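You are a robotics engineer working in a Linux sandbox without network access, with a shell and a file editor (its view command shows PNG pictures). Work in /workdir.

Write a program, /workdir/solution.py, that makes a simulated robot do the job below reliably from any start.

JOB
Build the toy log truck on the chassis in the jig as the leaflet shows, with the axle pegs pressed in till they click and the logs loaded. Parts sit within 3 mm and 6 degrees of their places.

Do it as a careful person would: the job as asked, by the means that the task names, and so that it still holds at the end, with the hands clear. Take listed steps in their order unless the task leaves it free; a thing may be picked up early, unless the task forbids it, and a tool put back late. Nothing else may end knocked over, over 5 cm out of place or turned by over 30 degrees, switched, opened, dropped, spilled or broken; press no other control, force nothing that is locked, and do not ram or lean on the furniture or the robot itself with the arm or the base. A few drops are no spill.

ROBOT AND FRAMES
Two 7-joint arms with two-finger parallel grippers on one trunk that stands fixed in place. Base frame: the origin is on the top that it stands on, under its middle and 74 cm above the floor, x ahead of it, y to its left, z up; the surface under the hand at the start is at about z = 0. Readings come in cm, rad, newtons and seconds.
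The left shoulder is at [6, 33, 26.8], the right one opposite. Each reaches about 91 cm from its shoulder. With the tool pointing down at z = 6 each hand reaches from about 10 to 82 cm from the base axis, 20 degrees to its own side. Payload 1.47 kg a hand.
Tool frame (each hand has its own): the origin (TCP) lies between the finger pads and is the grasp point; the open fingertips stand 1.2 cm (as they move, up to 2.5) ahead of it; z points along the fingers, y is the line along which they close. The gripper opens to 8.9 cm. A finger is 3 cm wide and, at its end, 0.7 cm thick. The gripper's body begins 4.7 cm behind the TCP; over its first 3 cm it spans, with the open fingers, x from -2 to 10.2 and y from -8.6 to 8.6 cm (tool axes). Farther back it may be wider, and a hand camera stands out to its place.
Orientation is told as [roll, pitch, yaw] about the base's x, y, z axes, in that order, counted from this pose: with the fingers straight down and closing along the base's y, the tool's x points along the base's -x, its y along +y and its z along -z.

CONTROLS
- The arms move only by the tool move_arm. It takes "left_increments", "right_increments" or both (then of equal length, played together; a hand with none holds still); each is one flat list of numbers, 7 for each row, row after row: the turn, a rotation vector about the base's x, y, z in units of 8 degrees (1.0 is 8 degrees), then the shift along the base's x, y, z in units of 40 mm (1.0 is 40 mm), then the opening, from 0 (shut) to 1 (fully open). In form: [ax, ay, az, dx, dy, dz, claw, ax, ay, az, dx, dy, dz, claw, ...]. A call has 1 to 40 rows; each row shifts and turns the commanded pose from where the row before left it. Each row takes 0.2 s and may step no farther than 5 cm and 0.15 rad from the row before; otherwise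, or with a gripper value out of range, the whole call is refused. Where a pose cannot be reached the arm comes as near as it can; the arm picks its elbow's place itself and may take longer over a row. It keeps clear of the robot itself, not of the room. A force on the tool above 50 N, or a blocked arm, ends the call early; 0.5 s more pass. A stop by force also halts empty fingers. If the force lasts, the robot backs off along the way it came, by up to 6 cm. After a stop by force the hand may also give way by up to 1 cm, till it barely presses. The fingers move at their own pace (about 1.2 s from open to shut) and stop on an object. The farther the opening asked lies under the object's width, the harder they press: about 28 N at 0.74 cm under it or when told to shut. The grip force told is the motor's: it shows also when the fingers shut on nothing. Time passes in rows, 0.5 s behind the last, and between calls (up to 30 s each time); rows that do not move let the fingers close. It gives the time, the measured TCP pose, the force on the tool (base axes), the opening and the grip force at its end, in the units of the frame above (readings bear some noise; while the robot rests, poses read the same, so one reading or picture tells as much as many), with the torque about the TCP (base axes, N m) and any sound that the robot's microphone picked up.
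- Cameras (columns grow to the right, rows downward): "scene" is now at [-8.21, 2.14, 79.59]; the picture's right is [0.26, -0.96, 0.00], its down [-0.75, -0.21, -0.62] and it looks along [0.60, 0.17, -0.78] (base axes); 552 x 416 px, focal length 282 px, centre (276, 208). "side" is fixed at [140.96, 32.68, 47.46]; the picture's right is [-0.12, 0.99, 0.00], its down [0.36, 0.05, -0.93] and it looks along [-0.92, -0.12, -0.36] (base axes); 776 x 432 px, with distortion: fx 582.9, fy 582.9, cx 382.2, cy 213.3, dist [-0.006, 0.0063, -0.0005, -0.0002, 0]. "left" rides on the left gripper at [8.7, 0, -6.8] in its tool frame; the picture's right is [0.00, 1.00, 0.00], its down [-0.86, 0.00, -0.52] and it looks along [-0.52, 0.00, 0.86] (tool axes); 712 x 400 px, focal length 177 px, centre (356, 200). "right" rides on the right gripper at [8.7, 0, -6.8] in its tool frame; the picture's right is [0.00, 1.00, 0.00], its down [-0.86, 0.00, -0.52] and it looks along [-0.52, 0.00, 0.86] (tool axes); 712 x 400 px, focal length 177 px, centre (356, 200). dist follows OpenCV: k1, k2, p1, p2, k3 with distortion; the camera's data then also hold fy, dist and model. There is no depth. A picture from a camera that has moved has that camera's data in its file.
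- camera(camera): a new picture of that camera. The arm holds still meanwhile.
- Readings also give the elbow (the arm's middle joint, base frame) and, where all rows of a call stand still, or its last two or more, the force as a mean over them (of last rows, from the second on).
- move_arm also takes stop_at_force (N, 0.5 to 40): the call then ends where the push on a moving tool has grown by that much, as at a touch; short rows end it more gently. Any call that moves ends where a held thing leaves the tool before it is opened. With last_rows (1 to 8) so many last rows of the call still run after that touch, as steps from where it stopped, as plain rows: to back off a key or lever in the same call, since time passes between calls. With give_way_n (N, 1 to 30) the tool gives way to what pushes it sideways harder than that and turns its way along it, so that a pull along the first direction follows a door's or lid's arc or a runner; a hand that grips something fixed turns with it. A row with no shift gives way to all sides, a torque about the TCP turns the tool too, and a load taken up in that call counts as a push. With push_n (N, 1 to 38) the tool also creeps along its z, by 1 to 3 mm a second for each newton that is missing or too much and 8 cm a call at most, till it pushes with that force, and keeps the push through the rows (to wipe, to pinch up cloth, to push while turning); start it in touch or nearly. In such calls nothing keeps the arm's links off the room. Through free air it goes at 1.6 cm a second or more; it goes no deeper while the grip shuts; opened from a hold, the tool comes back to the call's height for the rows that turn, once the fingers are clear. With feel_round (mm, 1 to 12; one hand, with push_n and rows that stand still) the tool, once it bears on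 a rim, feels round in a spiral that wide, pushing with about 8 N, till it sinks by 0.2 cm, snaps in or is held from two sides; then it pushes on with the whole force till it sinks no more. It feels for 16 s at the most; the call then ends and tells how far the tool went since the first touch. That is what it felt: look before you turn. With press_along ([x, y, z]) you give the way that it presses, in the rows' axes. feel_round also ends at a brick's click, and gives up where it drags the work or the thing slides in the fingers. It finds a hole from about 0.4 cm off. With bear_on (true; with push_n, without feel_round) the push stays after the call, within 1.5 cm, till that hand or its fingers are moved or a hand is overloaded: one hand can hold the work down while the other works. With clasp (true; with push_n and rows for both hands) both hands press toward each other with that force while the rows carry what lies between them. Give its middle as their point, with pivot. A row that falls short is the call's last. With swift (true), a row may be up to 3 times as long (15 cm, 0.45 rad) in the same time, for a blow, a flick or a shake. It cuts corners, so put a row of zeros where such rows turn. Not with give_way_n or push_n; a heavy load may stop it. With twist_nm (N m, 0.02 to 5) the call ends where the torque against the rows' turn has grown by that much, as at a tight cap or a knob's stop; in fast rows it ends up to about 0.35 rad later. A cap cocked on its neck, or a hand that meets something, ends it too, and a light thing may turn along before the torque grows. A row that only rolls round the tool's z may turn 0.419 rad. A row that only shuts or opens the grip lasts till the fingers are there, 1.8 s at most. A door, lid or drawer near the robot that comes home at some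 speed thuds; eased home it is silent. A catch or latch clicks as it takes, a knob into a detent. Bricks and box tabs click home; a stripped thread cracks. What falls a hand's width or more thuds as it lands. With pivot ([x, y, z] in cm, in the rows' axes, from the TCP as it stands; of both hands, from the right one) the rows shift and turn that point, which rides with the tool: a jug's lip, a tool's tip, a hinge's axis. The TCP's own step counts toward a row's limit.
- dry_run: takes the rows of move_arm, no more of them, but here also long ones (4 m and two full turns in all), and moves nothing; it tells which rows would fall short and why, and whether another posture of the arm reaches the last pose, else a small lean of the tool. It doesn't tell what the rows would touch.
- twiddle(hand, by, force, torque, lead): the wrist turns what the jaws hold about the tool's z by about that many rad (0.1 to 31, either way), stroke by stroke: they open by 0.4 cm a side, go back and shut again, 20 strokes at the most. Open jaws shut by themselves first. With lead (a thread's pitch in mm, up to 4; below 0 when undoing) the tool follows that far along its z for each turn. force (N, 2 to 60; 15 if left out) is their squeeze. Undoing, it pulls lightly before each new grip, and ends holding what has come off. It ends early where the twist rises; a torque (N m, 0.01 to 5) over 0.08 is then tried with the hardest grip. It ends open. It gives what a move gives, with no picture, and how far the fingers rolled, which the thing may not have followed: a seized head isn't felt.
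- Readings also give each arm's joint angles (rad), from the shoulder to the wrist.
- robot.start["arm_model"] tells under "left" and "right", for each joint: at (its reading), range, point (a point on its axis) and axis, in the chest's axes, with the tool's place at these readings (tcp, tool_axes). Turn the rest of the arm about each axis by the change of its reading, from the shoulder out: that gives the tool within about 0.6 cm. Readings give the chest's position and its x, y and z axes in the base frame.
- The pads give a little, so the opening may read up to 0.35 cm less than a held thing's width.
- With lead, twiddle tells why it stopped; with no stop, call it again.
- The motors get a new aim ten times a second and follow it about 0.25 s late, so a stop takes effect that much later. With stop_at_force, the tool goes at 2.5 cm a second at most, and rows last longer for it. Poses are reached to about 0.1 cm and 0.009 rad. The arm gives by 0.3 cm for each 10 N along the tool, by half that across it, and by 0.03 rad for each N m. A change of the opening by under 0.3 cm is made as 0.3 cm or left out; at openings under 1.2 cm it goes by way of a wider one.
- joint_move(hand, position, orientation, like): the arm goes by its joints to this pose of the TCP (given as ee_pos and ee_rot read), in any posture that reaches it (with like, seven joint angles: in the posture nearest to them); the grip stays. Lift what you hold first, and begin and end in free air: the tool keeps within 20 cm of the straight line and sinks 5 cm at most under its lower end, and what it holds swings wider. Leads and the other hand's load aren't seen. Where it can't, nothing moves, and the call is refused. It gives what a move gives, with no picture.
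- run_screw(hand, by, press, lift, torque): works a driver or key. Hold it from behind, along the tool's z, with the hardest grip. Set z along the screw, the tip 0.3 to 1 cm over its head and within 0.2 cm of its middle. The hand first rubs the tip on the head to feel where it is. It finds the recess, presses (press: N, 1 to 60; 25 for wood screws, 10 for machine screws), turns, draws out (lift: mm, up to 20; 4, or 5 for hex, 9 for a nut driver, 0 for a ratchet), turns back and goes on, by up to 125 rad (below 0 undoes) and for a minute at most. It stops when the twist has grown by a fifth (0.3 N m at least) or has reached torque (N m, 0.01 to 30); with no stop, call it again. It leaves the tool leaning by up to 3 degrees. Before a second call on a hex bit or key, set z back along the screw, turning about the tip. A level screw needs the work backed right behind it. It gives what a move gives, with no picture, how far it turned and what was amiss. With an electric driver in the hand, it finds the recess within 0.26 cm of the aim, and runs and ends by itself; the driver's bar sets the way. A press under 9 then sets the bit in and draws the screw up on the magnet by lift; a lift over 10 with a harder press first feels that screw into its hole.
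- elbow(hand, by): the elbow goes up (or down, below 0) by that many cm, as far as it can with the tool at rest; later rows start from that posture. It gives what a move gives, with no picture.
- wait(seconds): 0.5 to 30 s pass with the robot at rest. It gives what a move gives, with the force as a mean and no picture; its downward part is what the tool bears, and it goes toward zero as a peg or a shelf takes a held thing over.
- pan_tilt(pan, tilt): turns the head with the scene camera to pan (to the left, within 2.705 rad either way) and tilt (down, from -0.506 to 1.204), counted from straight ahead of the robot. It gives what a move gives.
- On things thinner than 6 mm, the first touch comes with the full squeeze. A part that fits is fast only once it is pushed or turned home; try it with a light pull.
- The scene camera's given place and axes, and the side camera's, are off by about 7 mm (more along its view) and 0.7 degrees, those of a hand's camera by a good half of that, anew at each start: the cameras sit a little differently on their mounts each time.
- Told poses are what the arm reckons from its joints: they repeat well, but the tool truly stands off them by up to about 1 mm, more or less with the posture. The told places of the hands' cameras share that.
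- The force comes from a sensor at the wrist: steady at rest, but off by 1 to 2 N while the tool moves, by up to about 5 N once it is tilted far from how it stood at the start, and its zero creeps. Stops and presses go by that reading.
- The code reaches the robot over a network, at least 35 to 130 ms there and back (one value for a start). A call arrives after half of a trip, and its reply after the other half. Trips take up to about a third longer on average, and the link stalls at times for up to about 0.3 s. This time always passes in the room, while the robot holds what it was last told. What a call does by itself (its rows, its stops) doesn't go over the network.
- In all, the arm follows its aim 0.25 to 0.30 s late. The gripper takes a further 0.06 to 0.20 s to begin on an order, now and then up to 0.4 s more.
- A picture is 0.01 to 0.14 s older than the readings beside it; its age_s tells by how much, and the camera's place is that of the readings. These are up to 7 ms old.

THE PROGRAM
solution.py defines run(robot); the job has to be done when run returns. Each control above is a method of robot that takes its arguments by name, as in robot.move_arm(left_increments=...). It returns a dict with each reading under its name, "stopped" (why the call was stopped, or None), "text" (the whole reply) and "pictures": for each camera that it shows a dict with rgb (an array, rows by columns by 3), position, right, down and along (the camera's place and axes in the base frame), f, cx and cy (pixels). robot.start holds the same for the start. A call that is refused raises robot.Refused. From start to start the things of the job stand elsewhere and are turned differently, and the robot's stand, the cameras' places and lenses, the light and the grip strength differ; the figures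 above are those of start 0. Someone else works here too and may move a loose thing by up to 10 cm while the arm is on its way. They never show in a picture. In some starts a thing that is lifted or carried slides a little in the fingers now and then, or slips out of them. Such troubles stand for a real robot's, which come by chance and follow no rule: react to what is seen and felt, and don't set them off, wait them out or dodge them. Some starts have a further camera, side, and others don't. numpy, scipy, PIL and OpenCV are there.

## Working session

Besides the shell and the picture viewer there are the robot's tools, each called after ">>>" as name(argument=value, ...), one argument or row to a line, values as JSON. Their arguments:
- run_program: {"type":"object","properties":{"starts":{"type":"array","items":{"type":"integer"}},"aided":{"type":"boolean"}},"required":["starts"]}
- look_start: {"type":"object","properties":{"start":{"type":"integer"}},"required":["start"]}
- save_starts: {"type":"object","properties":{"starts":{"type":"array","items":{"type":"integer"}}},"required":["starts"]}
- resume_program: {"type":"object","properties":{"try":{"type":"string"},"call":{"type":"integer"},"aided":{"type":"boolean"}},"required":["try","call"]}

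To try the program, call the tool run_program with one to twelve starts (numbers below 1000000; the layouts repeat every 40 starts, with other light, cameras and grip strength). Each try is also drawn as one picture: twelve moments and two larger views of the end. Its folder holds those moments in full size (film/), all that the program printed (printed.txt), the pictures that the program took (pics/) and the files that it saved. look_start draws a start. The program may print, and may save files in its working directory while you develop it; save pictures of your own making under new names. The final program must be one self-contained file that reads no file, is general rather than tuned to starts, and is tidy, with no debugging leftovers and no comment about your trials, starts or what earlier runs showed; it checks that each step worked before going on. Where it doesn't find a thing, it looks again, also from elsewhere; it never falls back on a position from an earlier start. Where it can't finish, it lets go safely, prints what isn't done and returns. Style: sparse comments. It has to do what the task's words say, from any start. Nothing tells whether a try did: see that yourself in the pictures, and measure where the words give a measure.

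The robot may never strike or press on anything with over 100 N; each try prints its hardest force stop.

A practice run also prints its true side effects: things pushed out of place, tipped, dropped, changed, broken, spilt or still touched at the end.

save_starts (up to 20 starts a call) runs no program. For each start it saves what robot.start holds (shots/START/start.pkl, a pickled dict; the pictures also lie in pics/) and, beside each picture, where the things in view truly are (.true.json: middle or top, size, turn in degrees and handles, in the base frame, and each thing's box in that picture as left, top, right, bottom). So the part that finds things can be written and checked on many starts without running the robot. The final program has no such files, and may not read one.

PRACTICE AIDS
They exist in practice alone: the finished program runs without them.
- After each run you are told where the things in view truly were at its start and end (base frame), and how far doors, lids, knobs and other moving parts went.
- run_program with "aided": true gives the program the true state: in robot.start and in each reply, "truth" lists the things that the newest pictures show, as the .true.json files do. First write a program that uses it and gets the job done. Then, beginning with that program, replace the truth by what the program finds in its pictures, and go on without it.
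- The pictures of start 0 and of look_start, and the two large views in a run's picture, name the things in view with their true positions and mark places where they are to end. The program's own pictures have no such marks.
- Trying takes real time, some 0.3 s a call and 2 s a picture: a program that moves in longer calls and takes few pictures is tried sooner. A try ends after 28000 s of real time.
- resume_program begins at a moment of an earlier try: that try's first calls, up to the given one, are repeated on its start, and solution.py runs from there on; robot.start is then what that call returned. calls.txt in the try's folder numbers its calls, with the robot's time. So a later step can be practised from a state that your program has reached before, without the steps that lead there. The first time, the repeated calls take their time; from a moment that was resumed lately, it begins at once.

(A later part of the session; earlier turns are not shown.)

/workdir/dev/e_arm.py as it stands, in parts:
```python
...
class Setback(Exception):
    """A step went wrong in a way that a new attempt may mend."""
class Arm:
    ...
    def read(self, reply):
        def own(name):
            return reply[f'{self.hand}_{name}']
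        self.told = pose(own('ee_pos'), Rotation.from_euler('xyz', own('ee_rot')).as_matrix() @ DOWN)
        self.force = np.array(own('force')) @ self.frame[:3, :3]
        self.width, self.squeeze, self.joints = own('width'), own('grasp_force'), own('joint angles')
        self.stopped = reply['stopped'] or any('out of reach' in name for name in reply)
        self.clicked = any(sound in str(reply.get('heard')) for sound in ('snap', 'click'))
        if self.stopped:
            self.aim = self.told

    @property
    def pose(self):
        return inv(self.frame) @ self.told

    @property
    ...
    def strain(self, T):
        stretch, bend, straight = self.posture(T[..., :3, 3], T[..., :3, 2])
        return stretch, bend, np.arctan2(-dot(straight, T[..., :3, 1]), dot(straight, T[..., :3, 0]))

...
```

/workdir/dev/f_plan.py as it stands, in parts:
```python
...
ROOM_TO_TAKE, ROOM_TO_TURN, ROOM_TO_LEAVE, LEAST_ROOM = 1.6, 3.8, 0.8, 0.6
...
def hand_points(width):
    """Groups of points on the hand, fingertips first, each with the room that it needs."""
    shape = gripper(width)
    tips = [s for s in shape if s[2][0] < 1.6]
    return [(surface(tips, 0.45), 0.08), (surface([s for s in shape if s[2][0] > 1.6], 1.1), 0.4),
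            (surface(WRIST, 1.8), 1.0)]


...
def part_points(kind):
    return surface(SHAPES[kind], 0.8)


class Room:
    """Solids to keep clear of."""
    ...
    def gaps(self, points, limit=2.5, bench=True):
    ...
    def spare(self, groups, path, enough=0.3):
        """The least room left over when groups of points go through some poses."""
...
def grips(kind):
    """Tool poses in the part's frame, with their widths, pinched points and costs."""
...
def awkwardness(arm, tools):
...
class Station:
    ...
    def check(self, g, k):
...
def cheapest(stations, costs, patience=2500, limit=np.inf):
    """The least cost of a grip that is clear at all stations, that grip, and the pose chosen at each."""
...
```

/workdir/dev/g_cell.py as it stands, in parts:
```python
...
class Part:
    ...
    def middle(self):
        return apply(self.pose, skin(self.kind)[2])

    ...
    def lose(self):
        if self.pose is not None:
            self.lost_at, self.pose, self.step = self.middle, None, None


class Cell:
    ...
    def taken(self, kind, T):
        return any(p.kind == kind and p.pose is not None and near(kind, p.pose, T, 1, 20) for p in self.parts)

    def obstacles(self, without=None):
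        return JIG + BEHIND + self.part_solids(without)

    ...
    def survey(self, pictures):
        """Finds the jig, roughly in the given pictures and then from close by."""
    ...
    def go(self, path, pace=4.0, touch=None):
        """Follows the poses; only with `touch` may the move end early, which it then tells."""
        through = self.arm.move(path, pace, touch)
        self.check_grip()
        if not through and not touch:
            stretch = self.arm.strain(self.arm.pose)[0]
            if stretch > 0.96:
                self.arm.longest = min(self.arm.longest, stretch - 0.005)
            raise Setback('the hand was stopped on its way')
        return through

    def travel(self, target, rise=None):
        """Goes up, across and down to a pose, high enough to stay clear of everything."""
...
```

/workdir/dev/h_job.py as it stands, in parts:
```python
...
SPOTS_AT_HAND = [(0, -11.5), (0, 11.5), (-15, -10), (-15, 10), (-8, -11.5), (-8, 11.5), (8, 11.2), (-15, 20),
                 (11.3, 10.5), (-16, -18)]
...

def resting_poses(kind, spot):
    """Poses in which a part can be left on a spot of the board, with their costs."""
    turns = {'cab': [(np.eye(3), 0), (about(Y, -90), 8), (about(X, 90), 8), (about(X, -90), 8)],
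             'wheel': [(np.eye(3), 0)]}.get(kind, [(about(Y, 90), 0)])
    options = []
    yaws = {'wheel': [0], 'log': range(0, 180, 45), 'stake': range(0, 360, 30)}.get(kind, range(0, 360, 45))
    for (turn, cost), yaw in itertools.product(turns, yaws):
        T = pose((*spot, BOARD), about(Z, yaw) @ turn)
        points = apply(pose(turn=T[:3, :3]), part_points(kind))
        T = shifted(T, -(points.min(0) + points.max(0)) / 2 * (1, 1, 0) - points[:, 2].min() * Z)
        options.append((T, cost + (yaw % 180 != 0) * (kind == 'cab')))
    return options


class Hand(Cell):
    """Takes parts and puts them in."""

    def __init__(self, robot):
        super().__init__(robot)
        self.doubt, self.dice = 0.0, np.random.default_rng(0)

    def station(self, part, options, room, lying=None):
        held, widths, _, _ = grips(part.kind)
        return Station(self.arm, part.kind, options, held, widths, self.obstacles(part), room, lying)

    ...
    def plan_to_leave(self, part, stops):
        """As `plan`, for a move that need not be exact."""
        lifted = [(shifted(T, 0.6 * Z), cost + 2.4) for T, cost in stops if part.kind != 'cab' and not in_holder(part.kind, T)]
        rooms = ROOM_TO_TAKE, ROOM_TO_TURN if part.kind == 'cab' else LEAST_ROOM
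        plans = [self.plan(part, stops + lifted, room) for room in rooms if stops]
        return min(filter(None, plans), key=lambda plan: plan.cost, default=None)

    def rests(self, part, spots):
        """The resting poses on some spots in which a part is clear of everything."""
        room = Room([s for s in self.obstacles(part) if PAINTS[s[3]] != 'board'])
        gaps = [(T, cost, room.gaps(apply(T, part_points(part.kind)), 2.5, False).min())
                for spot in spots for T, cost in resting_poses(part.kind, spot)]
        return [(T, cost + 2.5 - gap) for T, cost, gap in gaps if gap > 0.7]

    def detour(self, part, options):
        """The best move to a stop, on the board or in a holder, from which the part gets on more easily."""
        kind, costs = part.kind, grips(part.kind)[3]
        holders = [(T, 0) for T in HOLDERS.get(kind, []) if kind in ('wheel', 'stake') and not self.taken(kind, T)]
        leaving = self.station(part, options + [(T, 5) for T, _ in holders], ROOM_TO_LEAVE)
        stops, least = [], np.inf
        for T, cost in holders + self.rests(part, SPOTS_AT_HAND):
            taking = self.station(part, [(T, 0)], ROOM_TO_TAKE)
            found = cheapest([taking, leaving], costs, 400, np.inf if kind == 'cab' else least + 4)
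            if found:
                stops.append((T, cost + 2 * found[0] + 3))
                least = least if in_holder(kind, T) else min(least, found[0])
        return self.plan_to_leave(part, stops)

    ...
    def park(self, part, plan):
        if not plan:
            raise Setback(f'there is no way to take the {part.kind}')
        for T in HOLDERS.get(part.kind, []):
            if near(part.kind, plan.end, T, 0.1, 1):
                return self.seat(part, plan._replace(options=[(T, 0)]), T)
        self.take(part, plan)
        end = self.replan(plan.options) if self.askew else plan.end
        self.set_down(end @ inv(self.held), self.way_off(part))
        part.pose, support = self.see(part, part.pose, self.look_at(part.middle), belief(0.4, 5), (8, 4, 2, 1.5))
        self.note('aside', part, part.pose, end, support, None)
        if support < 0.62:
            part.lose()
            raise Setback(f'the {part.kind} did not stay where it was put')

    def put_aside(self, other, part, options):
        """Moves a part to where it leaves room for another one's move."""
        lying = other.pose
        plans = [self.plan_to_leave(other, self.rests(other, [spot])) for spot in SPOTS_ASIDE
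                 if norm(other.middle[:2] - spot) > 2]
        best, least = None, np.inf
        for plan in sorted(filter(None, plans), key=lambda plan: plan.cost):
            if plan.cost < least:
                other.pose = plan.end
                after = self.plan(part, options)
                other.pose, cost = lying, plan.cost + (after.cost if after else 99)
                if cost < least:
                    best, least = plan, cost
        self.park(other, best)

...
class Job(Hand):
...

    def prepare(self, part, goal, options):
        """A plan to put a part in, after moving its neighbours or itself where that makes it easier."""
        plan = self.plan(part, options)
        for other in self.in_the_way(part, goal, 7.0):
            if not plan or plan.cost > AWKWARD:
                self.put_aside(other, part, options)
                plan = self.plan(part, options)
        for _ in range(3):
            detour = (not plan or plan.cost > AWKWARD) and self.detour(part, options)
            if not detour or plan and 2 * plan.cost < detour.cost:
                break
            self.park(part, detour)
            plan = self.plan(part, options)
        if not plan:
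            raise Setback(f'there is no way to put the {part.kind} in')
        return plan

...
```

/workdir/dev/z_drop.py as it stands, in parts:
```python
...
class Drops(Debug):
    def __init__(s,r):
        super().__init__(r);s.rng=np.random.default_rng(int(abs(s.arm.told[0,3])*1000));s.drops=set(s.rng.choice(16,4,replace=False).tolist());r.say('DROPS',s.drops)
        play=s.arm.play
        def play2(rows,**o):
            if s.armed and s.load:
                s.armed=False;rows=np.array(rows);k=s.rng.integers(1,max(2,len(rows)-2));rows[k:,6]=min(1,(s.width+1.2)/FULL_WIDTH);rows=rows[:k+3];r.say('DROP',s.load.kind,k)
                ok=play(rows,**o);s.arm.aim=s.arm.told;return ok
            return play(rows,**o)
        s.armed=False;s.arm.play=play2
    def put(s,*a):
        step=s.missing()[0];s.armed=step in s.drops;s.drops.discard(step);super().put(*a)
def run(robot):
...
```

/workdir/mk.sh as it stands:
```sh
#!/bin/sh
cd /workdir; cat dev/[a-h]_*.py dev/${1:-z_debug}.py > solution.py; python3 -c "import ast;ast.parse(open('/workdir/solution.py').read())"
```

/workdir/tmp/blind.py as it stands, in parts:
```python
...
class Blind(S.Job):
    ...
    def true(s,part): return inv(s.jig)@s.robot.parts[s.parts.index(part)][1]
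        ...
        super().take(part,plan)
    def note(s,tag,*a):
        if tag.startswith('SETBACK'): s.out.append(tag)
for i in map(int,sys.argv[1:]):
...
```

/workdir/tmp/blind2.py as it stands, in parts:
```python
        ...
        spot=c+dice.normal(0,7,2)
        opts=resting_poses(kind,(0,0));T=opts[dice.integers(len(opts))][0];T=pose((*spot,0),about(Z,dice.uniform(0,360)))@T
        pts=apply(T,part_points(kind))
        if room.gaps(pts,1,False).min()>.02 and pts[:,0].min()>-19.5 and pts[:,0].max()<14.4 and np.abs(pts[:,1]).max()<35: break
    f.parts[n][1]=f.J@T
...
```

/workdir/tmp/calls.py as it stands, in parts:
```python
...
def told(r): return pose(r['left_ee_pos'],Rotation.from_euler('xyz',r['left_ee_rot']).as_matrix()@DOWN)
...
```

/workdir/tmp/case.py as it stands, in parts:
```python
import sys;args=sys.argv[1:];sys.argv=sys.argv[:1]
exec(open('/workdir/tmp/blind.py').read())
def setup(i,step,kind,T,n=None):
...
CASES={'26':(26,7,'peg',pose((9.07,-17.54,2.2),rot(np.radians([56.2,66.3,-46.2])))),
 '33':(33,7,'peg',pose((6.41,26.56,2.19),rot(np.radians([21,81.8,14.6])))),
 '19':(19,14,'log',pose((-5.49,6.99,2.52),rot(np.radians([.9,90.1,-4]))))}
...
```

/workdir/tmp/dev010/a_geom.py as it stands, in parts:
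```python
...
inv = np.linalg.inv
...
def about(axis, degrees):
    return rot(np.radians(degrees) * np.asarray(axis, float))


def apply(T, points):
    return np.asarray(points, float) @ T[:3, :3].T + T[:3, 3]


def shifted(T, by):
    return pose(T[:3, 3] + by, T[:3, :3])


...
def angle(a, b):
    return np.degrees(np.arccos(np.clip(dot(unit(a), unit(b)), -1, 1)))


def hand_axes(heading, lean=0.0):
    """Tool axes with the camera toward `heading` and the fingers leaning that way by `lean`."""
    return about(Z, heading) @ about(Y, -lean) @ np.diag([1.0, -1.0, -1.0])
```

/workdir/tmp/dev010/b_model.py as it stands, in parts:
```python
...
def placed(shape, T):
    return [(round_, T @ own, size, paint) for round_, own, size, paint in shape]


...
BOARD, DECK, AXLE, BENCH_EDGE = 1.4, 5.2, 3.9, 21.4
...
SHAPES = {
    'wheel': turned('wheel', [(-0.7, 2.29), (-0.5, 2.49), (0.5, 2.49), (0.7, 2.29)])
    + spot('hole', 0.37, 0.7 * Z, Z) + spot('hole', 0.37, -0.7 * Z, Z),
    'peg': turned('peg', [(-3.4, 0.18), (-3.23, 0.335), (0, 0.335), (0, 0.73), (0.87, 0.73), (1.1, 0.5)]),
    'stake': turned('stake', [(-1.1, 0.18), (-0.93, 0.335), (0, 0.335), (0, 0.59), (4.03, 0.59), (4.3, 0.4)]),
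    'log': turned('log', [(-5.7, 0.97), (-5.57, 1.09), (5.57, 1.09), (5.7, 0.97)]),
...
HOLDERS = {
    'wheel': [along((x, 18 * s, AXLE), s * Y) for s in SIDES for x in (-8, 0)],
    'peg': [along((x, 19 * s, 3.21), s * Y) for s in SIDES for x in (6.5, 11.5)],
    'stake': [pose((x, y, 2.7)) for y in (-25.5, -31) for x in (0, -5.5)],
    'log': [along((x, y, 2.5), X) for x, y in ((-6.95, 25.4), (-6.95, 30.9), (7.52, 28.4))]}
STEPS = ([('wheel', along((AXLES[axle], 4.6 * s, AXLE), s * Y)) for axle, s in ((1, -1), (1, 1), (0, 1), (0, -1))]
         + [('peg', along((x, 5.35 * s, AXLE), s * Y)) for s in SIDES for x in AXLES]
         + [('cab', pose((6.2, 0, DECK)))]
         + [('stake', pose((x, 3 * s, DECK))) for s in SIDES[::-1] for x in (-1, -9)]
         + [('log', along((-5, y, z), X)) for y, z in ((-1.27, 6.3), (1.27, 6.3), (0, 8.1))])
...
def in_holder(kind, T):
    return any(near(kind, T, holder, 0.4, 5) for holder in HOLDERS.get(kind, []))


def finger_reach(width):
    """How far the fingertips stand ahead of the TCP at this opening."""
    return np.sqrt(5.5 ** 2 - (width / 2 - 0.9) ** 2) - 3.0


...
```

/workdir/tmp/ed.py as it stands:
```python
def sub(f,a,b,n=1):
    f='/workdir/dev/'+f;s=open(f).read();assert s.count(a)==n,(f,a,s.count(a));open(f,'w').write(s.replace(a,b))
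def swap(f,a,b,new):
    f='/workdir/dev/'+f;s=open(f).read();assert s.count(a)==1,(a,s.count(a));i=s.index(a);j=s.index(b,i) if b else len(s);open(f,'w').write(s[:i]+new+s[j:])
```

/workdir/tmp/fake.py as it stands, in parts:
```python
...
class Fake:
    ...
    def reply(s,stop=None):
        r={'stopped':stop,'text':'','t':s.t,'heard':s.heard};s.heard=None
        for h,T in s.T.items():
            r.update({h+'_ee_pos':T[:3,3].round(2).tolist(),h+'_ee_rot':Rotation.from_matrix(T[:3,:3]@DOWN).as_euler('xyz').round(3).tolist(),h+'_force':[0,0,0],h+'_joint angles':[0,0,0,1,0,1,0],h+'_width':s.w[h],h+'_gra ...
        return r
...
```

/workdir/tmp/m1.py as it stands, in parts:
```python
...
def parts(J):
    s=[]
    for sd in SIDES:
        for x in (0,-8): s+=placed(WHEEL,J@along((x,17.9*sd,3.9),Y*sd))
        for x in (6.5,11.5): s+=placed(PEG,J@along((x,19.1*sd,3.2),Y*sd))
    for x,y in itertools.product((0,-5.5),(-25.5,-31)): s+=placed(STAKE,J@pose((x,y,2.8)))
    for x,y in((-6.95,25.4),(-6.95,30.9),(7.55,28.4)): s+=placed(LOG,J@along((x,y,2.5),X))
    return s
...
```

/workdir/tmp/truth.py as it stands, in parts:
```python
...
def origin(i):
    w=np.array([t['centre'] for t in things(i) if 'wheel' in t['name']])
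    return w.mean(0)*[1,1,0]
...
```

```bash
cd /workdir; cat > tmp/e1.py <<'E'
exec(open('/workdir/tmp/ed.py').read())
sub('g_cell.py',"""            stretch = self.arm.strain(self.arm.pose)[0]
            if stretch > 0.96:
                self.arm.longest = min(self.arm.longest, stretch - 0.005)
""","")
sub('e_arm.py',"""        self.stopped = reply['stopped'] or any('out of reach' in name for name in reply)
        self.clicked = any(sound in str(reply.get('heard')) for sound in ('snap', 'click'))
        if self.stopped:
            self.aim = self.told
""","""        self.clicked = any(sound in str(reply.get('heard')) for sound in ('snap', 'click'))
        fell_short = any('out of reach' in name for name in reply)
        if fell_short and self.strain(self.pose)[0] > 0.96:
            self.longest = min(self.longest, self.strain(self.pose)[0] - 0.005)
        self.stopped = reply['stopped'] or fell_short
        if self.stopped:
            self.aim = self.told
""")
sub('h_job.py',"""    def put_aside(self, other, part, options):""","""    def pushes(self, part):
        \"\"\"Clear level shifts after which a part can be gripped, as (heading, length), the best first.\"\"\"
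        points, others = apply(part.pose, part_points(part.kind)), Room(self.obstacles(part))
        least, found = np.minimum(others.gaps(points), 0) - 0.12, []
        for heading in np.degrees(np.arctan2(part.pose[1, 2], part.pose[0, 2])) + np.arange(0, 360, 22.5):
            for length in range(1, 10):
                shift = length * about(Z, heading) @ X
                if (others.gaps(points + shift) < least).any() or part.middle[0] + shift[0] > BENCH_EDGE - 5:
                    break
                grip = length % 3 == 0 and cheapest([self.station(part, [(shifted(part.pose, shift), 0)], ROOM_TO_TAKE)],
                                                    grips(part.kind)[3], 100)
                if grip:
                    found.append((grip[0] + 0.3 * length + self.doubt * self.dice.random(), heading, length))
        return [push[1:] for push in sorted(found)]

    def stroke(self, part, heading, length):
        \"\"\"The first and last pose of the shut fingers for a push, if there is room for it.\"\"\"
        way, hand = about(Z, heading) @ X, hand_points(0)
        others, own = Room(self.obstacles(part)), Room(placed(SHAPES[part.kind], part.pose))
        floor, strokes = apply(part.pose, part_points(part.kind))[:, 2].min(), []
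        for turn, lean, side in itertools.product(range(0, 360, 90), (0, 15, -15, 30), (0, -0.9, 0.9)):
            if turn % 180 or not side:
                tool = pose(turn=hand_axes(heading + turn, lean))
                tips = apply(tool, hand[0][0])
                low = tips[tips[:, 2] < tips[:, 2].min() + 1]
                tool[:3, 3] = *(part.middle - low.mean(0) + side * np.cross(Z, way))[:2], floor + 0.25 - low[:, 2].min()
                while own.spare(hand, [tool, shifted(tool, 2 * Z)]) < 0.3:
                    tool = shifted(tool, -0.2 * way)
                ends = np.array([tool, shifted(tool, (length + 0.5) * way)])
                strokes.append((awkwardness(self.arm, ends).sum() + abs(side) + (turn % 180 == 0), ends))
        for cost, ends in sorted(strokes, key=lambda stroke: stroke[0]):
            path = [shifted(ends[0], s * way) for s in np.linspace(0, length + 0.5, length + 2)]
            if cost < 40 and others.spare(hand, path + [shifted(T, h * Z) for T in ends for h in (2, 4)], 0) >= 0:
                return ends

    def shove(self, part):
        \"\"\"Pushes a hemmed-in part out into the open.\"\"\"
        arm = self.arm
        for heading, length in self.pushes(part) if part.astray else []:
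            ends = self.stroke(part, heading, length)
            if ends is not None:
                self.note('shove', part, ends[1], ends[0], heading, None)
                arm.opening = 0
                self.travel(shifted(ends[0], 4 * Z))
                arm.grip(0)
                if self.go([ends[0]], touch=6):
                    self.go([ends[1]], touch=6)
                part.pose = shifted(part.pose, (arm.pose - ends[0])[:3, 3] * (1, 1, 0))
                self.go([shifted(arm.pose, -0.4 * about(Z, heading) @ X + h * Z) for h in (0, 5)])
                part.lose()
                return

    def put_aside(self, other, part, options):""")
sub('h_job.py',"""        if not plan:
            raise Setback(f'there is no way to take the {part.kind}')""","""        if not plan:
            self.shove(part)
            raise Setback(f'the {part.kind} could not be taken where it lay')""")
sub('h_job.py',"""        if not plan:
            raise Setback(f'there is no way to put the {part.kind} in')""","""        if not plan:
            self.shove(part)
            raise Setback(f'the {part.kind} could not be put in from where it lay')""")
E
python3 tmp/e1.py; ./mk.sh; python3 - <<'E'
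import re
s=open('/workdir/tmp/blind.py').read()
if 'def shove' not in s:
    s=s.replace("    def note(s,tag,*a):\n","""    def shove(s,part):
        n=s.parts.index(part);old=part.middle;super().shove(part)
        if part.pose is None: s.robot.parts[n][1]=shifted(s.robot.parts[n][1],s.jig[:3,:3]@(part.lost_at-old));s.out.append(f'shove{(part.lost_at-old).round(1)}')
    def note(s,tag,*a):
""");open('/workdir/tmp/blind.py','w').write(s)
E
export OMP_NUM_THREADS=1 OPENBLAS_NUM_THREADS=1;python3 tmp/case.py 26 33 19
```

```text
Still running in the background as job /tmp/bash_jobs.1000/5dddc8140557 (pid 7495).
```

```bash
cd /workdir; cat /tmp/bash_jobs.1000/5dddc8140557/stdout; kill -- -$(cat /tmp/bash_jobs.1000/5dddc8140557/pid)
```

```text
(no output)
```

```bash
cd /workdir; cat > tmp/e1.py <<'E'
exec(open('/workdir/tmp/ed.py').read())
sub('h_job.py',"""                while own.spare(hand, [tool, shifted(tool, 2 * Z)]) < 0.3:""","""                while own.gaps(apply(tool, hand[0][0]), 1, False).min() < 0.35:""")
E
python3 tmp/e1.py; ./mk.sh; export OMP_NUM_THREADS=1 OPENBLAS_NUM_THREADS=1; timeout 400 python3 tmp/case.py 26 33 19
```

```text
26 peg [  9.07 -17.54   2.2 ] [ 0.36 -0.93  0.11]
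ok 157s cpu7 shove[-2.3  6.1  0. ] SETBACK the peg could not be put in from where it lay
33 peg [ 6.41 26.56  2.19] [ 0.99 -0.09  0.1 ]
ok 162s cpu4 shove[ 9.5 -0.9  0. ] SETBACK the peg could not be put in from where it lay
19 log [-5.49  6.99  2.52] [ 1.   -0.05 -0.  ]
FAIL 148s cpu96 SETBACK the log could not be put in from where it lay
```

```bash
cd /workdir; export OMP_NUM_THREADS=1 OPENBLAS_NUM_THREADS=1; cat > tmp/c7.py <<'E'
exec(open('/workdir/tmp/case.py').read().split("if __name__")[0])
for name in ('19',):
    i,step,kind,T=CASES[name];f,job,part=setup(i,step,kind,T);job.survey(0)
    for p in job.parts:
        if p.pose is None: p.pose=job.true(p)
    t=time.time();P=job.pushes(part);print(time.time()-t,[(round(h),l) for h,l in P])
    points=apply(part.pose,part_points(kind));print(Room(job.obstacles(part)).gaps(points).min(),points.min(0),points.max(0))
E
python3 tmp/c7.py
```

```text
1.2897052764892578 [(87, 3), (64, 3), (109, 3), (42, 6), (64, 6), (87, 6), (109, 6), (132, 6), (154, 6), (42, 9), (19, 9), (132, 9), (154, 9), (177, 9), (177, 6), (87, 9), (64, 9), (109, 9)]
-0.025757510511259463 [-11.23   5.61   1.42] [0.25 8.38 3.6 ]
```

```bash
cd /workdir; cat > tmp/e1.py <<'E'
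exec(open('/workdir/tmp/ed.py').read())
swap('h_job.py',"    def stroke(self, part, heading, length):","    def shove(self, part):",'''    def stroke(self, part, heading, length):
        """The first and last pose of the shut fingers for a push, if there is room for it."""
        way, hand = about(Z, heading) @ X, hand_points(0)
        others, own = Room(self.obstacles(part)), Room(placed(SHAPES[part.kind], part.pose))
        floor, strokes = apply(part.pose, part_points(part.kind))[:, 2].min(), []
        for turn, lean, side in itertools.product(range(0, 360, 90), (0, 15, -15, 30), (0, -0.7, 0.7, -1.4, 1.4, -2.1, 2.1)):
            tool = pose(turn=hand_axes(heading + turn, lean))
            tips = apply(tool, hand[0][0])
            low = tips[tips[:, 2] < tips[:, 2].min() + 1]
            place = np.r_[(part.middle - low.mean(0) + side * np.cross(Z, way))[:2], floor + 0.25 - low[:, 2].min()]
            if own.gaps(tips + place, 1, False).min() < -0.3:
                while own.gaps(tips + place, 1, False).min() < 0.35:
                    place -= 0.2 * way
                ends = np.array([shifted(tool, place + s * way) for s in (0, length + 0.5)])
                strokes.append((awkwardness(self.arm, ends).sum() + 2 * side ** 2 + 2 * (turn % 180 == 0), ends))
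        for cost, ends in sorted(strokes, key=lambda stroke: stroke[0]):
            path = [shifted(ends[0], s * way) for s in np.linspace(0, length + 0.5, length + 2)]
            if cost < 40 and others.spare(hand, path + [shifted(T, h * Z) for T in ends for h in (2, 4)], 0) >= 0:
                return ends

''')
E
python3 tmp/e1.py; ./mk.sh; export OMP_NUM_THREADS=1 OPENBLAS_NUM_THREADS=1; timeout 400 python3 tmp/case.py 26 33 19
```

```text
26 peg [  9.07 -17.54   2.2 ] [ 0.36 -0.93  0.11]
ok 157s cpu6 shove[-2.3  6.1  0. ] SETBACK the peg could not be put in from where it lay
33 peg [ 6.41 26.56  2.19] [ 0.99 -0.09  0.1 ]
ok 162s cpu4 shove[ 9.5 -0.9  0. ] SETBACK the peg could not be put in from where it lay
19 log [-5.49  6.99  2.52] [ 1.   -0.05 -0.  ]
ok 129s cpu19 shove[9.  3.1 0. ] SETBACK the log could not be put in from where it lay
```

```bash
cd /workdir; python3 - <<'E'
s=open('/workdir/tmp/blind2.py').read()
s=s.replace("        if room.gaps(pts,1,False).min()>.02 and","""        way=about(Z,dice.uniform(0,360))@X*.1
        for _ in range(50):
            if room.gaps(pts+way,1,False).min()<.02: break
            pts=pts+way;T=shifted(T,way)
        spot=pts.mean(0)[:2]
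        if .02<room.gaps(pts,1,False).min()<.15 and not (np.abs(spot)<(10.5,3.8)).all() and""")
open('/workdir/tmp/blind3.py','w').write(s)
E
export OMP_NUM_THREADS=1 OPENBLAS_NUM_THREADS=1
(for k in peg wheel; do timeout 900 python3 tmp/blind3.py $k 0 30 > tmp/b_$k.txt 2>&1; done) &
for k in stake log cab; do timeout 600 python3 tmp/blind3.py $k 0 30 > tmp/b_$k.txt 2>&1; done; wait; grep -c . tmp/b_*.txt; grep -E "FAIL|shove|Error" tmp/b_{peg,wheel,stake,log,cab}.txt | cut -c1-170
```

```text
Still running in the background as job /tmp/bash_jobs.1000/f0afcbaf3059 (pid 7594).
```

```bash
cat /tmp/bash_jobs.1000/f0afcbaf3059/stdout | sed 's/SETBACK the//g; s/could not be//g; s/where it lay//g'
```

```text
tmp/b_cab.txt:30
tmp/b_log.txt:30
tmp/b_peg.txt:30
tmp/b_stake.txt:30
tmp/b_wheel.txt:30
tmp/b_peg.txt:peg 3 7 [5.3 6.3] gap 0.0 FAIL 156s cpu44  peg  put in from 
tmp/b_peg.txt:peg 4 6 [  2.7 -27.5] gap 0.0 FAIL 253s cpu37 cab@15(c6 l30 s0.96)  peg  put in from  cab@15(c4 l30 s0.93)
tmp/b_peg.txt:peg 5 6 [  2.3 -26.4] gap 0.1 FAIL 198s cpu31  peg  put in from 
tmp/b_peg.txt:peg 16 6 [  2.7 -18.5] gap 0.1 ok 224s cpu9 cab@15(c1 l0 s0.80) shove[ 2.1 -2.8  0. ]  peg  put in from 
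tmp/b_peg.txt:peg 20 7 [10.5  5.2] gap 0.1 FAIL 156s cpu58  peg  put in from 
tmp/b_wheel.txt:wheel 8 2 [ 0.2 14.2] gap 0.1 FAIL 333s cpu25 shove[ 0.7 -9.5  0. ]  wheel  put in from  shove[1.1 3.3 0. ] shove[6.5 0
tmp/b_wheel.txt:wheel 18 3 [-12.1 -15.7] gap 0.1 FAIL 279s cpu23 shove[2.5 2.5 0. ]  wheel  put in from  shove[-3.2 -1.3  0. ] shove[ 3
tmp/b_wheel.txt:wheel 28 2 [ -9.7 -21.6] gap 0.0 FAIL 302s cpu21 shove[-3.2  1.3  0. ]  wheel  put in from  shove[-1.3  3.2  0. ] shove
tmp/b_stake.txt:stake 3 12 [-0.8 -5.2] gap 0.1 FAIL 149s cpu45  stake  put in from 
tmp/b_stake.txt:stake 7 12 [ 0.5 -6.5] gap 0.0 FAIL 145s cpu46  stake  put in from 
tmp/b_stake.txt:stake 14 9 [-5.7  6.9] gap 0.0 ok 240s cpu9 shove[-6.   2.6  0. ]  stake  put in from  stake29 stake11
tmp/b_stake.txt:stake 21 10 [-8.9  3.9] gap 0.0 FAIL 151s cpu33  stake  taken 
tmp/b_stake.txt:stake 26 12 [-3.5  7.1] gap 0.0 ok 164s cpu6 shove[-5.8  7.5  0. ]  stake  put in from  stake29 stake13
tmp/b_stake.txt:stake 27 9 [ 1.9 -5.6] gap 0.0 FAIL 218s cpu34  stake  put in from 
tmp/b_stake.txt:stake 28 11 [ -7.7 -23.9] gap 0.0 ok 153s cpu3 shove[2.2 2.7 0. ]  stake  put in from  stake11
tmp/b_log.txt:log 2 15 [-14.4   4.3] gap 0.1 ok 126s cpu18 shove[0.5 9.5 0. ]  log  put in from 
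tmp/b_log.txt:log 9 14 [-12.9   3.7] gap 0.1 FAIL 151s cpu113  log  put in from 
tmp/b_log.txt:log 16 14 [6.6 7.2] gap 0.1 ok 157s cpu22 shove[-5.   4.2  0. ]  log  put in from 
tmp/b_cab.txt:cab 20 8 [10.3  7.7] gap 0.1 ok 139s cpu25 shove[ 3.5 -0.3  0. ]  cab  put in from  cab@15(c13 l60 s0.57)
```

```bash
cd /workdir; cat > tmp/c7.py <<'E'
import sys;A=sys.argv[1:]
src=open('/workdir/tmp/blind3.py').read().split("    job.missing=")[0]
for c in A:
    k,sd=c.split(':');sys.argv=['x',k,sd,str(int(sd)+1)];exec(src);job.survey(0);part=job.parts[n]
    for p in job.parts:
        if p.pose is None: p.pose=job.true(p)
    P=job.pushes(part);print(c,'layout',i,f.J[:2,3].round(),'at',part.middle.round(1),'axis',part.pose[:3,2].round(2),[(round(h),l,'OK'*(job.stroke(part,h,l) is not None)) for h,l in P][:8],flush=True)
E
export OMP_NUM_THREADS=1 OPENBLAS_NUM_THREADS=1; timeout 500 python3 tmp/c7.py peg:3 peg:4 peg:5 peg:20 stake:3 stake:7 stake:21 stake:27 log:9 wheel:8
```

```text
[6.6  5.35] layout 8 [54. 22.] at [5.7 6.3 2.1] axis [-0.98  0.18  0.  ] [(485, 3, ''), (507, 3, ''), (462, 3, ''), (440, 3, ''), (417, 6, ''), (440, 6, ''), (462, 6, ''), (485, 6, '')]
[  6.5 -19. ] layout 9 [54. 22.] at [  2.6 -27.9   2.1] axis [0.35 0.94 0.  ] [(69, 6, ''), (407, 3, ''), (384, 3, ''), (407, 6, ''), (362, 3, ''), (384, 6, ''), (92, 3, ''), (339, 3, '')]
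[  6.5 -19. ] layout 12 [54. 29.] at [  2.3 -26.8   2.1] axis [-0.02  1.    0.  ] [(91, 3, ''), (429, 3, ''), (406, 3, ''), (406, 6, ''), (429, 6, ''), (384, 6, ''), (384, 3, ''), (361, 3, '')]
[6.6  5.35] layout 1 [54. 22.] at [10.9  5.1  2.1] axis [-0.95  0.3   0.  ] [(410, 3, ''), (410, 6, ''), (433, 6, ''), (388, 6, ''), (455, 6, ''), (478, 6, ''), (320, 6, ''), (388, 3, '')]
[-9. -3.] layout 8 [54. 22.] at [-0.8 -5.2  2. ] axis [-1.   -0.09  0.  ] [(-40, 6, ''), (-62, 6, ''), (-85, 6, ''), (-107, 6, ''), (-40, 9, ''), (-62, 9, ''), (-85, 9, ''), (-107, 9, '')]
[-9. -3.] layout 25 [47.  7.] at [ 0.5 -6.5  2. ] axis [-0.76  0.65  0.  ] [(274, 3, ''), (252, 3, ''), (297, 6, ''), (274, 6, ''), (252, 6, ''), (229, 6, ''), (229, 3, ''), (319, 9, '')]
[-9.  3.] layout 3 [54. 29.] at [-8.9  3.9  2. ] axis [ 0.2  -0.98  0.  ] [(147, 6, ''), (124, 6, ''), (102, 6, ''), (124, 9, ''), (102, 9, ''), (124, 3, ''), (102, 3, ''), (147, 3, '')]
[-1.  3.] layout 25 [47.  7.] at [ 1.9 -5.6  2. ] axis [-0.93 -0.38  0.  ] [(-113, 3, ''), (-90, 3, ''), (-135, 6, ''), (-113, 6, ''), (-90, 6, ''), (-68, 6, ''), (-45, 6, ''), (-68, 3, '')]
[-5.    1.27] layout 15 [54. 22.] at [-12.9   3.7   2.5] axis [0.84 0.54 0.  ] [(123, 3, ''), (100, 6, ''), (145, 3, ''), (78, 9, ''), (168, 3, ''), (55, 9, ''), (100, 3, ''), (100, 9, '')]
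[-6.2  4.6] layout 36 [47.  0.] at [ 0.2 14.2  2.1] axis [0. 0. 1.] [(180, 3, 'OK'), (0, 3, 'OK'), (180, 6, 'OK'), (180, 9, 'OK')]
```

```bash
cd /workdir; cat > tmp/e1.py <<'E'
exec(open('/workdir/tmp/ed.py').read())
sub('h_job.py',"""        for turn, lean, side in itertools.product(range(0, 360, 90), (0, 15, -15, 30), (0, -0.7, 0.7, -1.4, 1.4, -2.1, 2.1)):
            tool = pose(turn=hand_axes(heading + turn, lean))
""","""        for turn, lean, roll, side in itertools.product(range(0, 360, 90), (0, 20, -20, 40, -40), (0, 20, -20, 35, -35),
                                                        0.7 * np.arange(-3, 4)):
            tool = pose(turn=hand_axes(heading + turn, lean) @ about(X, roll))
""")
sub('h_job.py',"""            if own.gaps(tips + place, 1, False).min() < -0.3:
                while""","""            if awkwardness(self.arm, shifted(tool, place)) < 20 and own.gaps(tips + place, 1, False).min() < -0.3:
                while""")
E
python3 tmp/e1.py; ./mk.sh; export OMP_NUM_THREADS=1 OPENBLAS_NUM_THREADS=1; sed -i 's/for h,l in P\]\[:8\]/for h,l in P[:12] if job.stroke(part,h,l) is not None]/; s/,.OK.\*(job.stroke(part,h,l) is not None))/)/' tmp/c7.py; time timeout 550 python3 tmp/c7.py peg:3 peg:4 peg:5 peg:20 stake:3 stake:7 stake:21 stake:27 log:9 | cut -c10-; python3 - <<'E'
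import sys;sys.path.insert(0,'/workdir/tmp');import truth,collections
c=collections.defaultdict(list)
for i in range(40): c[tuple((truth.origin(i)+4*truth.U)[:2].round())].append(i)
print({(int(k[0]),int(k[1])):v for k,v in c.items()})
E
```

```text
5] layout 8 [54. 22.] at [5.7 6.3 2.1] axis [-0.98  0.18  0.  ] [(395, 6), (372, 9)]
9. ] layout 9 [54. 22.] at [  2.6 -27.9   2.1] axis [0.35 0.94 0.  ] [(92, 3)]
9. ] layout 12 [54. 29.] at [  2.3 -26.8   2.1] axis [-0.02  1.    0.  ] []
5] layout 1 [54. 22.] at [10.9  5.1  2.1] axis [-0.95  0.3   0.  ] [(455, 6), (478, 6), (320, 6), (500, 9), (163, 9), (500, 6)]
 layout 8 [54. 22.] at [-0.8 -5.2  2. ] axis [-1.   -0.09  0.  ] []
 layout 25 [47.  7.] at [ 0.5 -6.5  2. ] axis [-0.76  0.65  0.  ] [(229, 6), (229, 3), (229, 9)]
 layout 3 [54. 29.] at [-8.9  3.9  2. ] axis [ 0.2  -0.98  0.  ] []
 layout 25 [47.  7.] at [ 1.9 -5.6  2. ] axis [-0.93 -0.38  0.  ] []
.27] layout 15 [54. 22.] at [-12.9   3.7   2.5] axis [0.84 0.54 0.  ] []
{(54, 22): [0, 1, 2, 4, 6, 8, 9, 11, 15, 16, 17, 18, 19, 22, 26, 28, 31, 32, 37, 38], (54, 29): [3, 5, 7, 12, 13, 21, 23, 29, 30, 33, 34, 35, 39], (51, 4): [10], (47, 7): [14, 25, 27], (47, 29): [20], (47, 14): [24], (47, 0): [36]}
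real	1m22.241s
user	1m22.063s
sys	0m0.042s
```

```bash
cd /workdir; cat > tmp/c7.py <<'E'
exec(open('/workdir/tmp/case.py').read().split("if __name__")[0])
for i in (36,14,20):
  for step in (2,3):
    f,job,part=setup(i,step,'wheel',pose((0,-11.5,2.1)));job.survey(0)
    for p in job.parts:
        if p.pose is None: p.pose=job.true(p)
    costs=grips('wheel')[3];opts=[(STEPS[step][1],0)]+[(T,5) for T in HOLDERS['wheel'] if not job.taken('wheel',T)]
    leaving=job.station(part,opts,ROOM_TO_LEAVE);out=[]
    for T,c in job.rests(part,SPOTS_AT_HAND):
        r=cheapest([job.station(part,[(T,0)],ROOM_TO_TAKE),leaving],costs,400)
        out.append((T[:2,3].round().tolist(),r and round(float(r[0]))))
    print(i,step,out)
E
export OMP_NUM_THREADS=1 OPENBLAS_NUM_THREADS=1; python3 tmp/c7.py; grep -E "^wheel (8|18|28) " tmp/b_wheel.txt | cut -c1-60
```

```text
36 2 [([-0.0, -12.0], None), ([-0.0, 12.0], None), ([-15.0, -10.0], None), ([-15.0, 10.0], None), ([-8.0, -12.0], None), ([-8.0, 12.0], None), ([8.0, 11.0], None), ([-15.0, 20.0], None), ([11.0, 10.0], None), ([-16.0, -18.0], None)]
36 3 [([-0.0, -12.0], None), ([-0.0, 12.0], None), ([-15.0, -10.0], None), ([-15.0, 10.0], None), ([-8.0, -12.0], None), ([-8.0, 12.0], None), ([8.0, 11.0], None), ([-15.0, 20.0], None), ([11.0, 10.0], None), ([-16.0, -18.0], None)]
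14 2 [([-0.0, 12.0], None), ([-15.0, -10.0], None), ([-15.0, 10.0], None), ([-8.0, 12.0], None), ([8.0, 11.0], None), ([-15.0, 20.0], None), ([11.0, 10.0], None), ([-16.0, -18.0], None)]
14 3 [([-0.0, 12.0], None), ([-15.0, -10.0], None), ([-15.0, 10.0], None), ([-8.0, 12.0], None), ([8.0, 11.0], None), ([-15.0, 20.0], None), ([11.0, 10.0], None), ([-16.0, -18.0], None)]
20 2 [([-0.0, -12.0], None), ([-0.0, 12.0], None), ([-15.0, -10.0], None), ([-15.0, 10.0], None), ([-8.0, -12.0], None), ([-8.0, 12.0], None), ([8.0, 11.0], None), ([-15.0, 20.0], None), ([11.0, 10.0], None), ([-16.0, -18.0], None)]
20 3 [([-0.0, -12.0], None), ([-0.0, 12.0], None), ([-15.0, -10.0], 12), ([-15.0, 10.0], None), ([-8.0, -12.0], 11), ([-8.0, 12.0], None), ([8.0, 11.0], None), ([-15.0, 20.0], None), ([11.0, 10.0], 11), ([-16.0, -18.0], 11)]
wheel 8 2 [ 0.2 14.2] gap 0.1 FAIL 333s cpu25 shove[ 0.7 -9.
wheel 18 3 [-12.1 -15.7] gap 0.1 FAIL 279s cpu23 shove[2.5 2
wheel 28 2 [ -9.7 -21.6] gap 0.0 FAIL 302s cpu21 shove[-3.2 
```

```bash
cd /workdir; cat > tmp/c7.py <<'E'
exec(open('/workdir/tmp/case.py').read().split("if __name__")[0])
held,widths,pinches,costs=grips('wheel')
def good(st,G=None):
    out={}
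    for g in (range(len(held)) if G is None else G):
        for k in np.argsort(st.cost[g])[:12]:
            if np.isfinite(st.cost[g,k]):
                st.check(g,k)
                if np.isfinite(st.cost[g,k]): out[g]=(k,st.cost[g,k]);break
    return out
def desc(g):
    pt=apply(inv(held[g]),pinches[g]);return f'(ax{angle(held[g][:3,2],Z):.0f} cam{held[g][2,0]:+.1f} px{pt[0]:.1f} d{finger_reach(widths[g])-pt[2]:.2f} w{widths[g]:.0f})'
for i in (36,0):
    f,job,part=setup(i,2,'wheel',pose((0,-11.5,2.1)));job.survey(0)
    for p in job.parts:
        if p.pose is None: p.pose=job.true(p)
    for spot in [(0,-11.5),(11.3,10.5),(-15,10)]:
        A=good(job.station(part,[(pose((*spot,2.1)),0)],ROOM_TO_TAKE));print(i,spot,len(A),[desc(g)+f'{A[g][1]:.0f}' for g in A if 40<angle(held[g][:3,2],Z)<140][:8])
        G=[g for g in A if 40<angle(held[g][:3,2],Z)<140]
        for T in [STEPS[2][1],STEPS[3][1]]+HOLDERS['wheel']:
            if not job.taken('wheel',T):
                st=job.station(part,[(T,0)],ROOM_TO_LEAVE);n=np.isfinite(st.cost[G]).any(1).sum();B=good(st,G);print('    ',T[:2,3],n,len(B),end='')
        print()
E
export OMP_NUM_THREADS=1 OPENBLAS_NUM_THREADS=1; python3 tmp/c7.py
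```

```text
36 (0, -11.5) 42 ['(ax135 cam+0.7 px-1.2 d0.45 w5)6', '(ax45 cam-0.7 px-1.2 d0.45 w5)6']
     [-6.2  4.6] 2 0     [-6.2 -4.6] 0 0     [  0. -18.] 0 0     [-8. 18.] 2 0     [ 0. 18.] 2 0
36 (11.3, 10.5) 44 ['(ax135 cam+0.7 px-1.2 d0.45 w5)5', '(ax120 cam+0.9 px-1.2 d0.45 w5)7', '(ax60 cam-0.9 px-1.2 d0.45 w5)7', '(ax45 cam-0.7 px-1.2 d0.45 w5)5']
     [-6.2  4.6] 4 0     [-6.2 -4.6] 0 0     [  0. -18.] 0 0     [-8. 18.] 4 0     [ 0. 18.] 4 0
36 (-15, 10) 22 ['(ax135 cam+0.7 px-1.2 d0.45 w5)5', '(ax45 cam-0.7 px-1.2 d0.45 w5)5']
     [-6.2  4.6] 2 0     [-6.2 -4.6] 0 0     [  0. -18.] 0 0     [-8. 18.] 2 0     [ 0. 18.] 2 0
0 (0, -11.5) 42 ['(ax135 cam+0.7 px-1.2 d0.45 w5)5', '(ax45 cam-0.7 px-1.2 d0.45 w5)5']
     [-6.2  4.6] 2 0     [-6.2 -4.6] 2 0     [  0. -18.] 0 0     [-8. 18.] 2 0     [ 0. 18.] 2 0
0 (11.3, 10.5) 44 ['(ax135 cam+0.7 px-1.2 d0.45 w5)5', '(ax120 cam+0.9 px-1.2 d0.45 w5)6', '(ax60 cam-0.9 px-1.2 d0.45 w5)6', '(ax45 cam-0.7 px-1.2 d0.45 w5)5']
     [-6.2  4.6] 4 0     [-6.2 -4.6] 4 0     [  0. -18.] 2 0     [-8. 18.] 4 0     [ 0. 18.] 4 0
0 (-15, 10) 38 ['(ax135 cam+0.7 px-1.2 d0.45 w5)5', '(ax45 cam-0.7 px-1.2 d0.45 w5)5']
     [-6.2  4.6] 2 0     [-6.2 -4.6] 2 0     [  0. -18.] 0 0     [-8. 18.] 2 0     [ 0. 18.] 2 0
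```

```bash
cd /workdir; cat > tmp/e1.py <<'E'
exec(open('/workdir/tmp/ed.py').read())
swap('h_job.py',"def resting_poses(kind, spot):","class Hand(Cell):",'''def resting_poses(kind, spot):
    """Poses in which a part can be left on a spot of the board, with their costs."""
    if kind == 'cab':
        faces = (np.eye(3), 0), (about(Y, -90), 8), (about(X, 90), 8), (about(X, -90), 8)
        turns = [(about(Z, yaw) @ face, cost + (yaw % 180 != 0)) for face, cost in faces for yaw in range(0, 360, 45)]
    else:
        yaws = {'stake': range(0, 360, 30), 'peg': range(0, 360, 45)}.get(kind, range(0, 180, 45))
        turns = [(about(Z, yaw) @ about(Y, 90), 0) for yaw in yaws] + [(np.eye(3), 0)] * (kind == 'wheel')
    options = []
    for turn, cost in turns:
        points = part_points(kind) @ turn.T
        low, high = points.min(0), points.max(0)
        options.append((pose([*spot - (low + high)[:2] / 2, BOARD - low[2]], turn), cost))
    return options


def lies(kind, T):
    """Whether a round part is down on the board, so that it can't fall over."""
    return kind != 'cab' and T[2, 3] < BOARD + 1.2


''')
sub('h_job.py',"for T, cost in stops if part.kind != 'cab' and not in_holder(part.kind, T)]","for T, cost in stops if lies(part.kind, T)]")
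sub('h_job.py',"""        leaving = self.station(part, options + [(T, 5) for T, _ in holders], ROOM_TO_LEAVE)
        stops, least = [], np.inf
        for T, cost in holders + self.rests(part, SPOTS_AT_HAND):
            taking = self.station(part, [(T, 0)], ROOM_TO_TAKE)
            found = cheapest([taking, leaving], costs, 400, np.inf if kind == 'cab' else least + 4)
            if found:
                stops.append((T, cost + 2 * found[0] + 3))
                least = least if in_holder(kind, T) else min(least, found[0])
""","""        places = holders + self.rests(part, SPOTS_AT_HAND)
        stands = [(T, 5) for T, _ in places if kind != 'cab' and not lies(kind, T)]
        direct, onward = (self.station(part, ends, ROOM_TO_LEAVE) for ends in (options, options + stands))
        stops, least = [], np.inf
        for T, cost in places:
            stations = [self.station(part, [(T, 0)], ROOM_TO_TAKE), onward if lies(kind, T) else direct]
            found = cheapest(stations, costs, 400, least + 4 if lies(kind, T) else np.inf)
            if found:
                stops.append((T, cost + 2 * found[0] + 3))
                least = min(least, found[0]) if lies(kind, T) else least
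""")
E
python3 tmp/e1.py; ./mk.sh; export OMP_NUM_THREADS=1 OPENBLAS_NUM_THREADS=1; sed -i 's/T=opts\[dice.integers(len(opts))\]\[0\]/T=opts[-1 if kind=="wheel" else dice.integers(len(opts))][0]/' tmp/blind3.py; (timeout 500 python3 tmp/blind3.py wheel 15 30 > tmp/b_2.txt 2>&1 &); timeout 500 python3 tmp/blind3.py wheel 0 15 >tmp/b_1.txt 2>&1; sleep 20; cat tmp/b_1.txt tmp/b_2.txt | cut -c1-140
```

```text
wheel 0 3 [ -2.1 -14.7] gap 0.0 ok 127s cpu5 wheel27 wheel11
wheel 1 1 [ -3.9 -15.5] gap 0.0 ok 142s cpu1 wheel12
wheel 2 3 [ -9.2 -22.9] gap 0.1 ok 125s cpu5 wheel28 wheel11
wheel 3 3 [-4.3 -8.1] gap 0.1 ok 128s cpu5 wheel28 wheel11
wheel 4 2 [-9.9 -7.2] gap 0.0 ok 151s cpu5 wheel28 wheel11
wheel 5 2 [-10.3 -21.3] gap 0.0 ok 153s cpu2 cab@15(c2 l15 s0.88) wheel11
wheel 6 1 [-1.7 14.3] gap 0.1 ok 199s cpu5 cab@15(c2 l0 s0.80) wheel12
wheel 7 3 [ -9.6 -24.6] gap 0.1 ok 167s cpu8 cab@15(c4 l15 s0.93) wheel33 wheel11
wheel 8 2 [ 0.2 14.2] gap 0.1 ok 174s cpu7 wheel22
wheel 9 1 [-1.1  6.9] gap 0.1 ok 203s cpu9 wheel28 wheel11
wheel 10 3 [  5.2 -13.3] gap 0.0 ok 128s cpu5 wheel27 wheel11
wheel 11 0 [ -4.1 -15.5] gap 0.1 ok 220s cpu10 wheel28 wheel11
wheel 12 2 [-12.8 -18.7] gap 0.1 ok 118s cpu0 wheel11
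wheel 13 3 [ -6.7 -14.3] gap 0.1 ok 128s cpu5 wheel28 wheel11
wheel 14 0 [ -4.5 -15.2] gap 0.1 ok 221s cpu10 wheel28 wheel11
wheel 15 3 [-0.2 -6.9] gap 0.1 ok 130s cpu6 wheel28 wheel11
wheel 16 2 [-6.2 14.5] gap 0.1 ok 178s cpu5 cab@15(c2 l0 s0.80) wheel12
wheel 17 2 [-11.3 -23.1] gap 0.1 ok 174s cpu8 cab@15(c4 l15 s0.93) wheel30 wheel12
wheel 18 3 [-12.1 -15.7] gap 0.1 ok 124s cpu4 wheel18
wheel 19 2 [-10.1 -14.4] gap 0.1 ok 182s cpu6 cab@15(c2 l15 s0.90) wheel27 wheel11
wheel 20 3 [ -9.9 -14.4] gap 0.0 ok 128s cpu5 wheel27 wheel11
wheel 21 1 [-5.2 14.8] gap 0.1 ok 197s cpu9 wheel28 wheel11
wheel 22 3 [ -2.5 -14.6] gap 0.1 ok 157s cpu7 cab@15(c3 l15 s0.93) wheel27 wheel11
wheel 23 0 [10.1 -7.3] gap 0.0 ok 222s cpu8 wheel28 wheel11
wheel 24 1 [10.2  7.3] gap 0.1 ok 201s cpu9 wheel28 wheel11
wheel 25 2 [-8.6 -7.9] gap 0.1 ok 153s cpu4 wheel22
wheel 26 3 [ 3.5 -7.5] gap 0.0 ok 189s cpu7 cab@15(c1 l0 s0.80) cab@15(c1 l0 s0.79) wheel28 wheel11
wheel 27 0 [11.2 -5.4] gap 0.1 ok 188s cpu4 wheel12
wheel 28 2 [ -9.7 -21.6] gap 0.0 ok 169s cpu9 wheel39 wheel18
wheel 29 3 [-11.6 -15.2] gap 0.1 ok 103s cpu0 wheel11
```

```bash
cd /workdir; python3 - <<'E'
d=open('/workdir/dev/z_debug.py').read();s=open('/workdir/dev/z_drop.py').read()
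if 'def prepare' not in s:
    s=s.replace("    def put(s,*a):\n","""    def prepare(s,part,*a):
        if part.astray and part.kind!='cab' and not getattr(part,'shoved',0):
            part.shoved=1
            if s.rng.random()<.5: s.shove(part);raise Setback('forced shove')
        return super().prepare(part,*a)
    def put(s,*a):
""").replace("s.rng=np.random.default_rng(int(abs(s.arm.told[0,3])*1000))","s.rng=np.random.default_rng(int(abs(s.arm.told[0,3])*1000)+1)")
    open('/workdir/dev/z_drop.py','w').write(s)
E
./mk.sh z_drop; cp -r dev tmp/dev015
```

```text
(no output)
```

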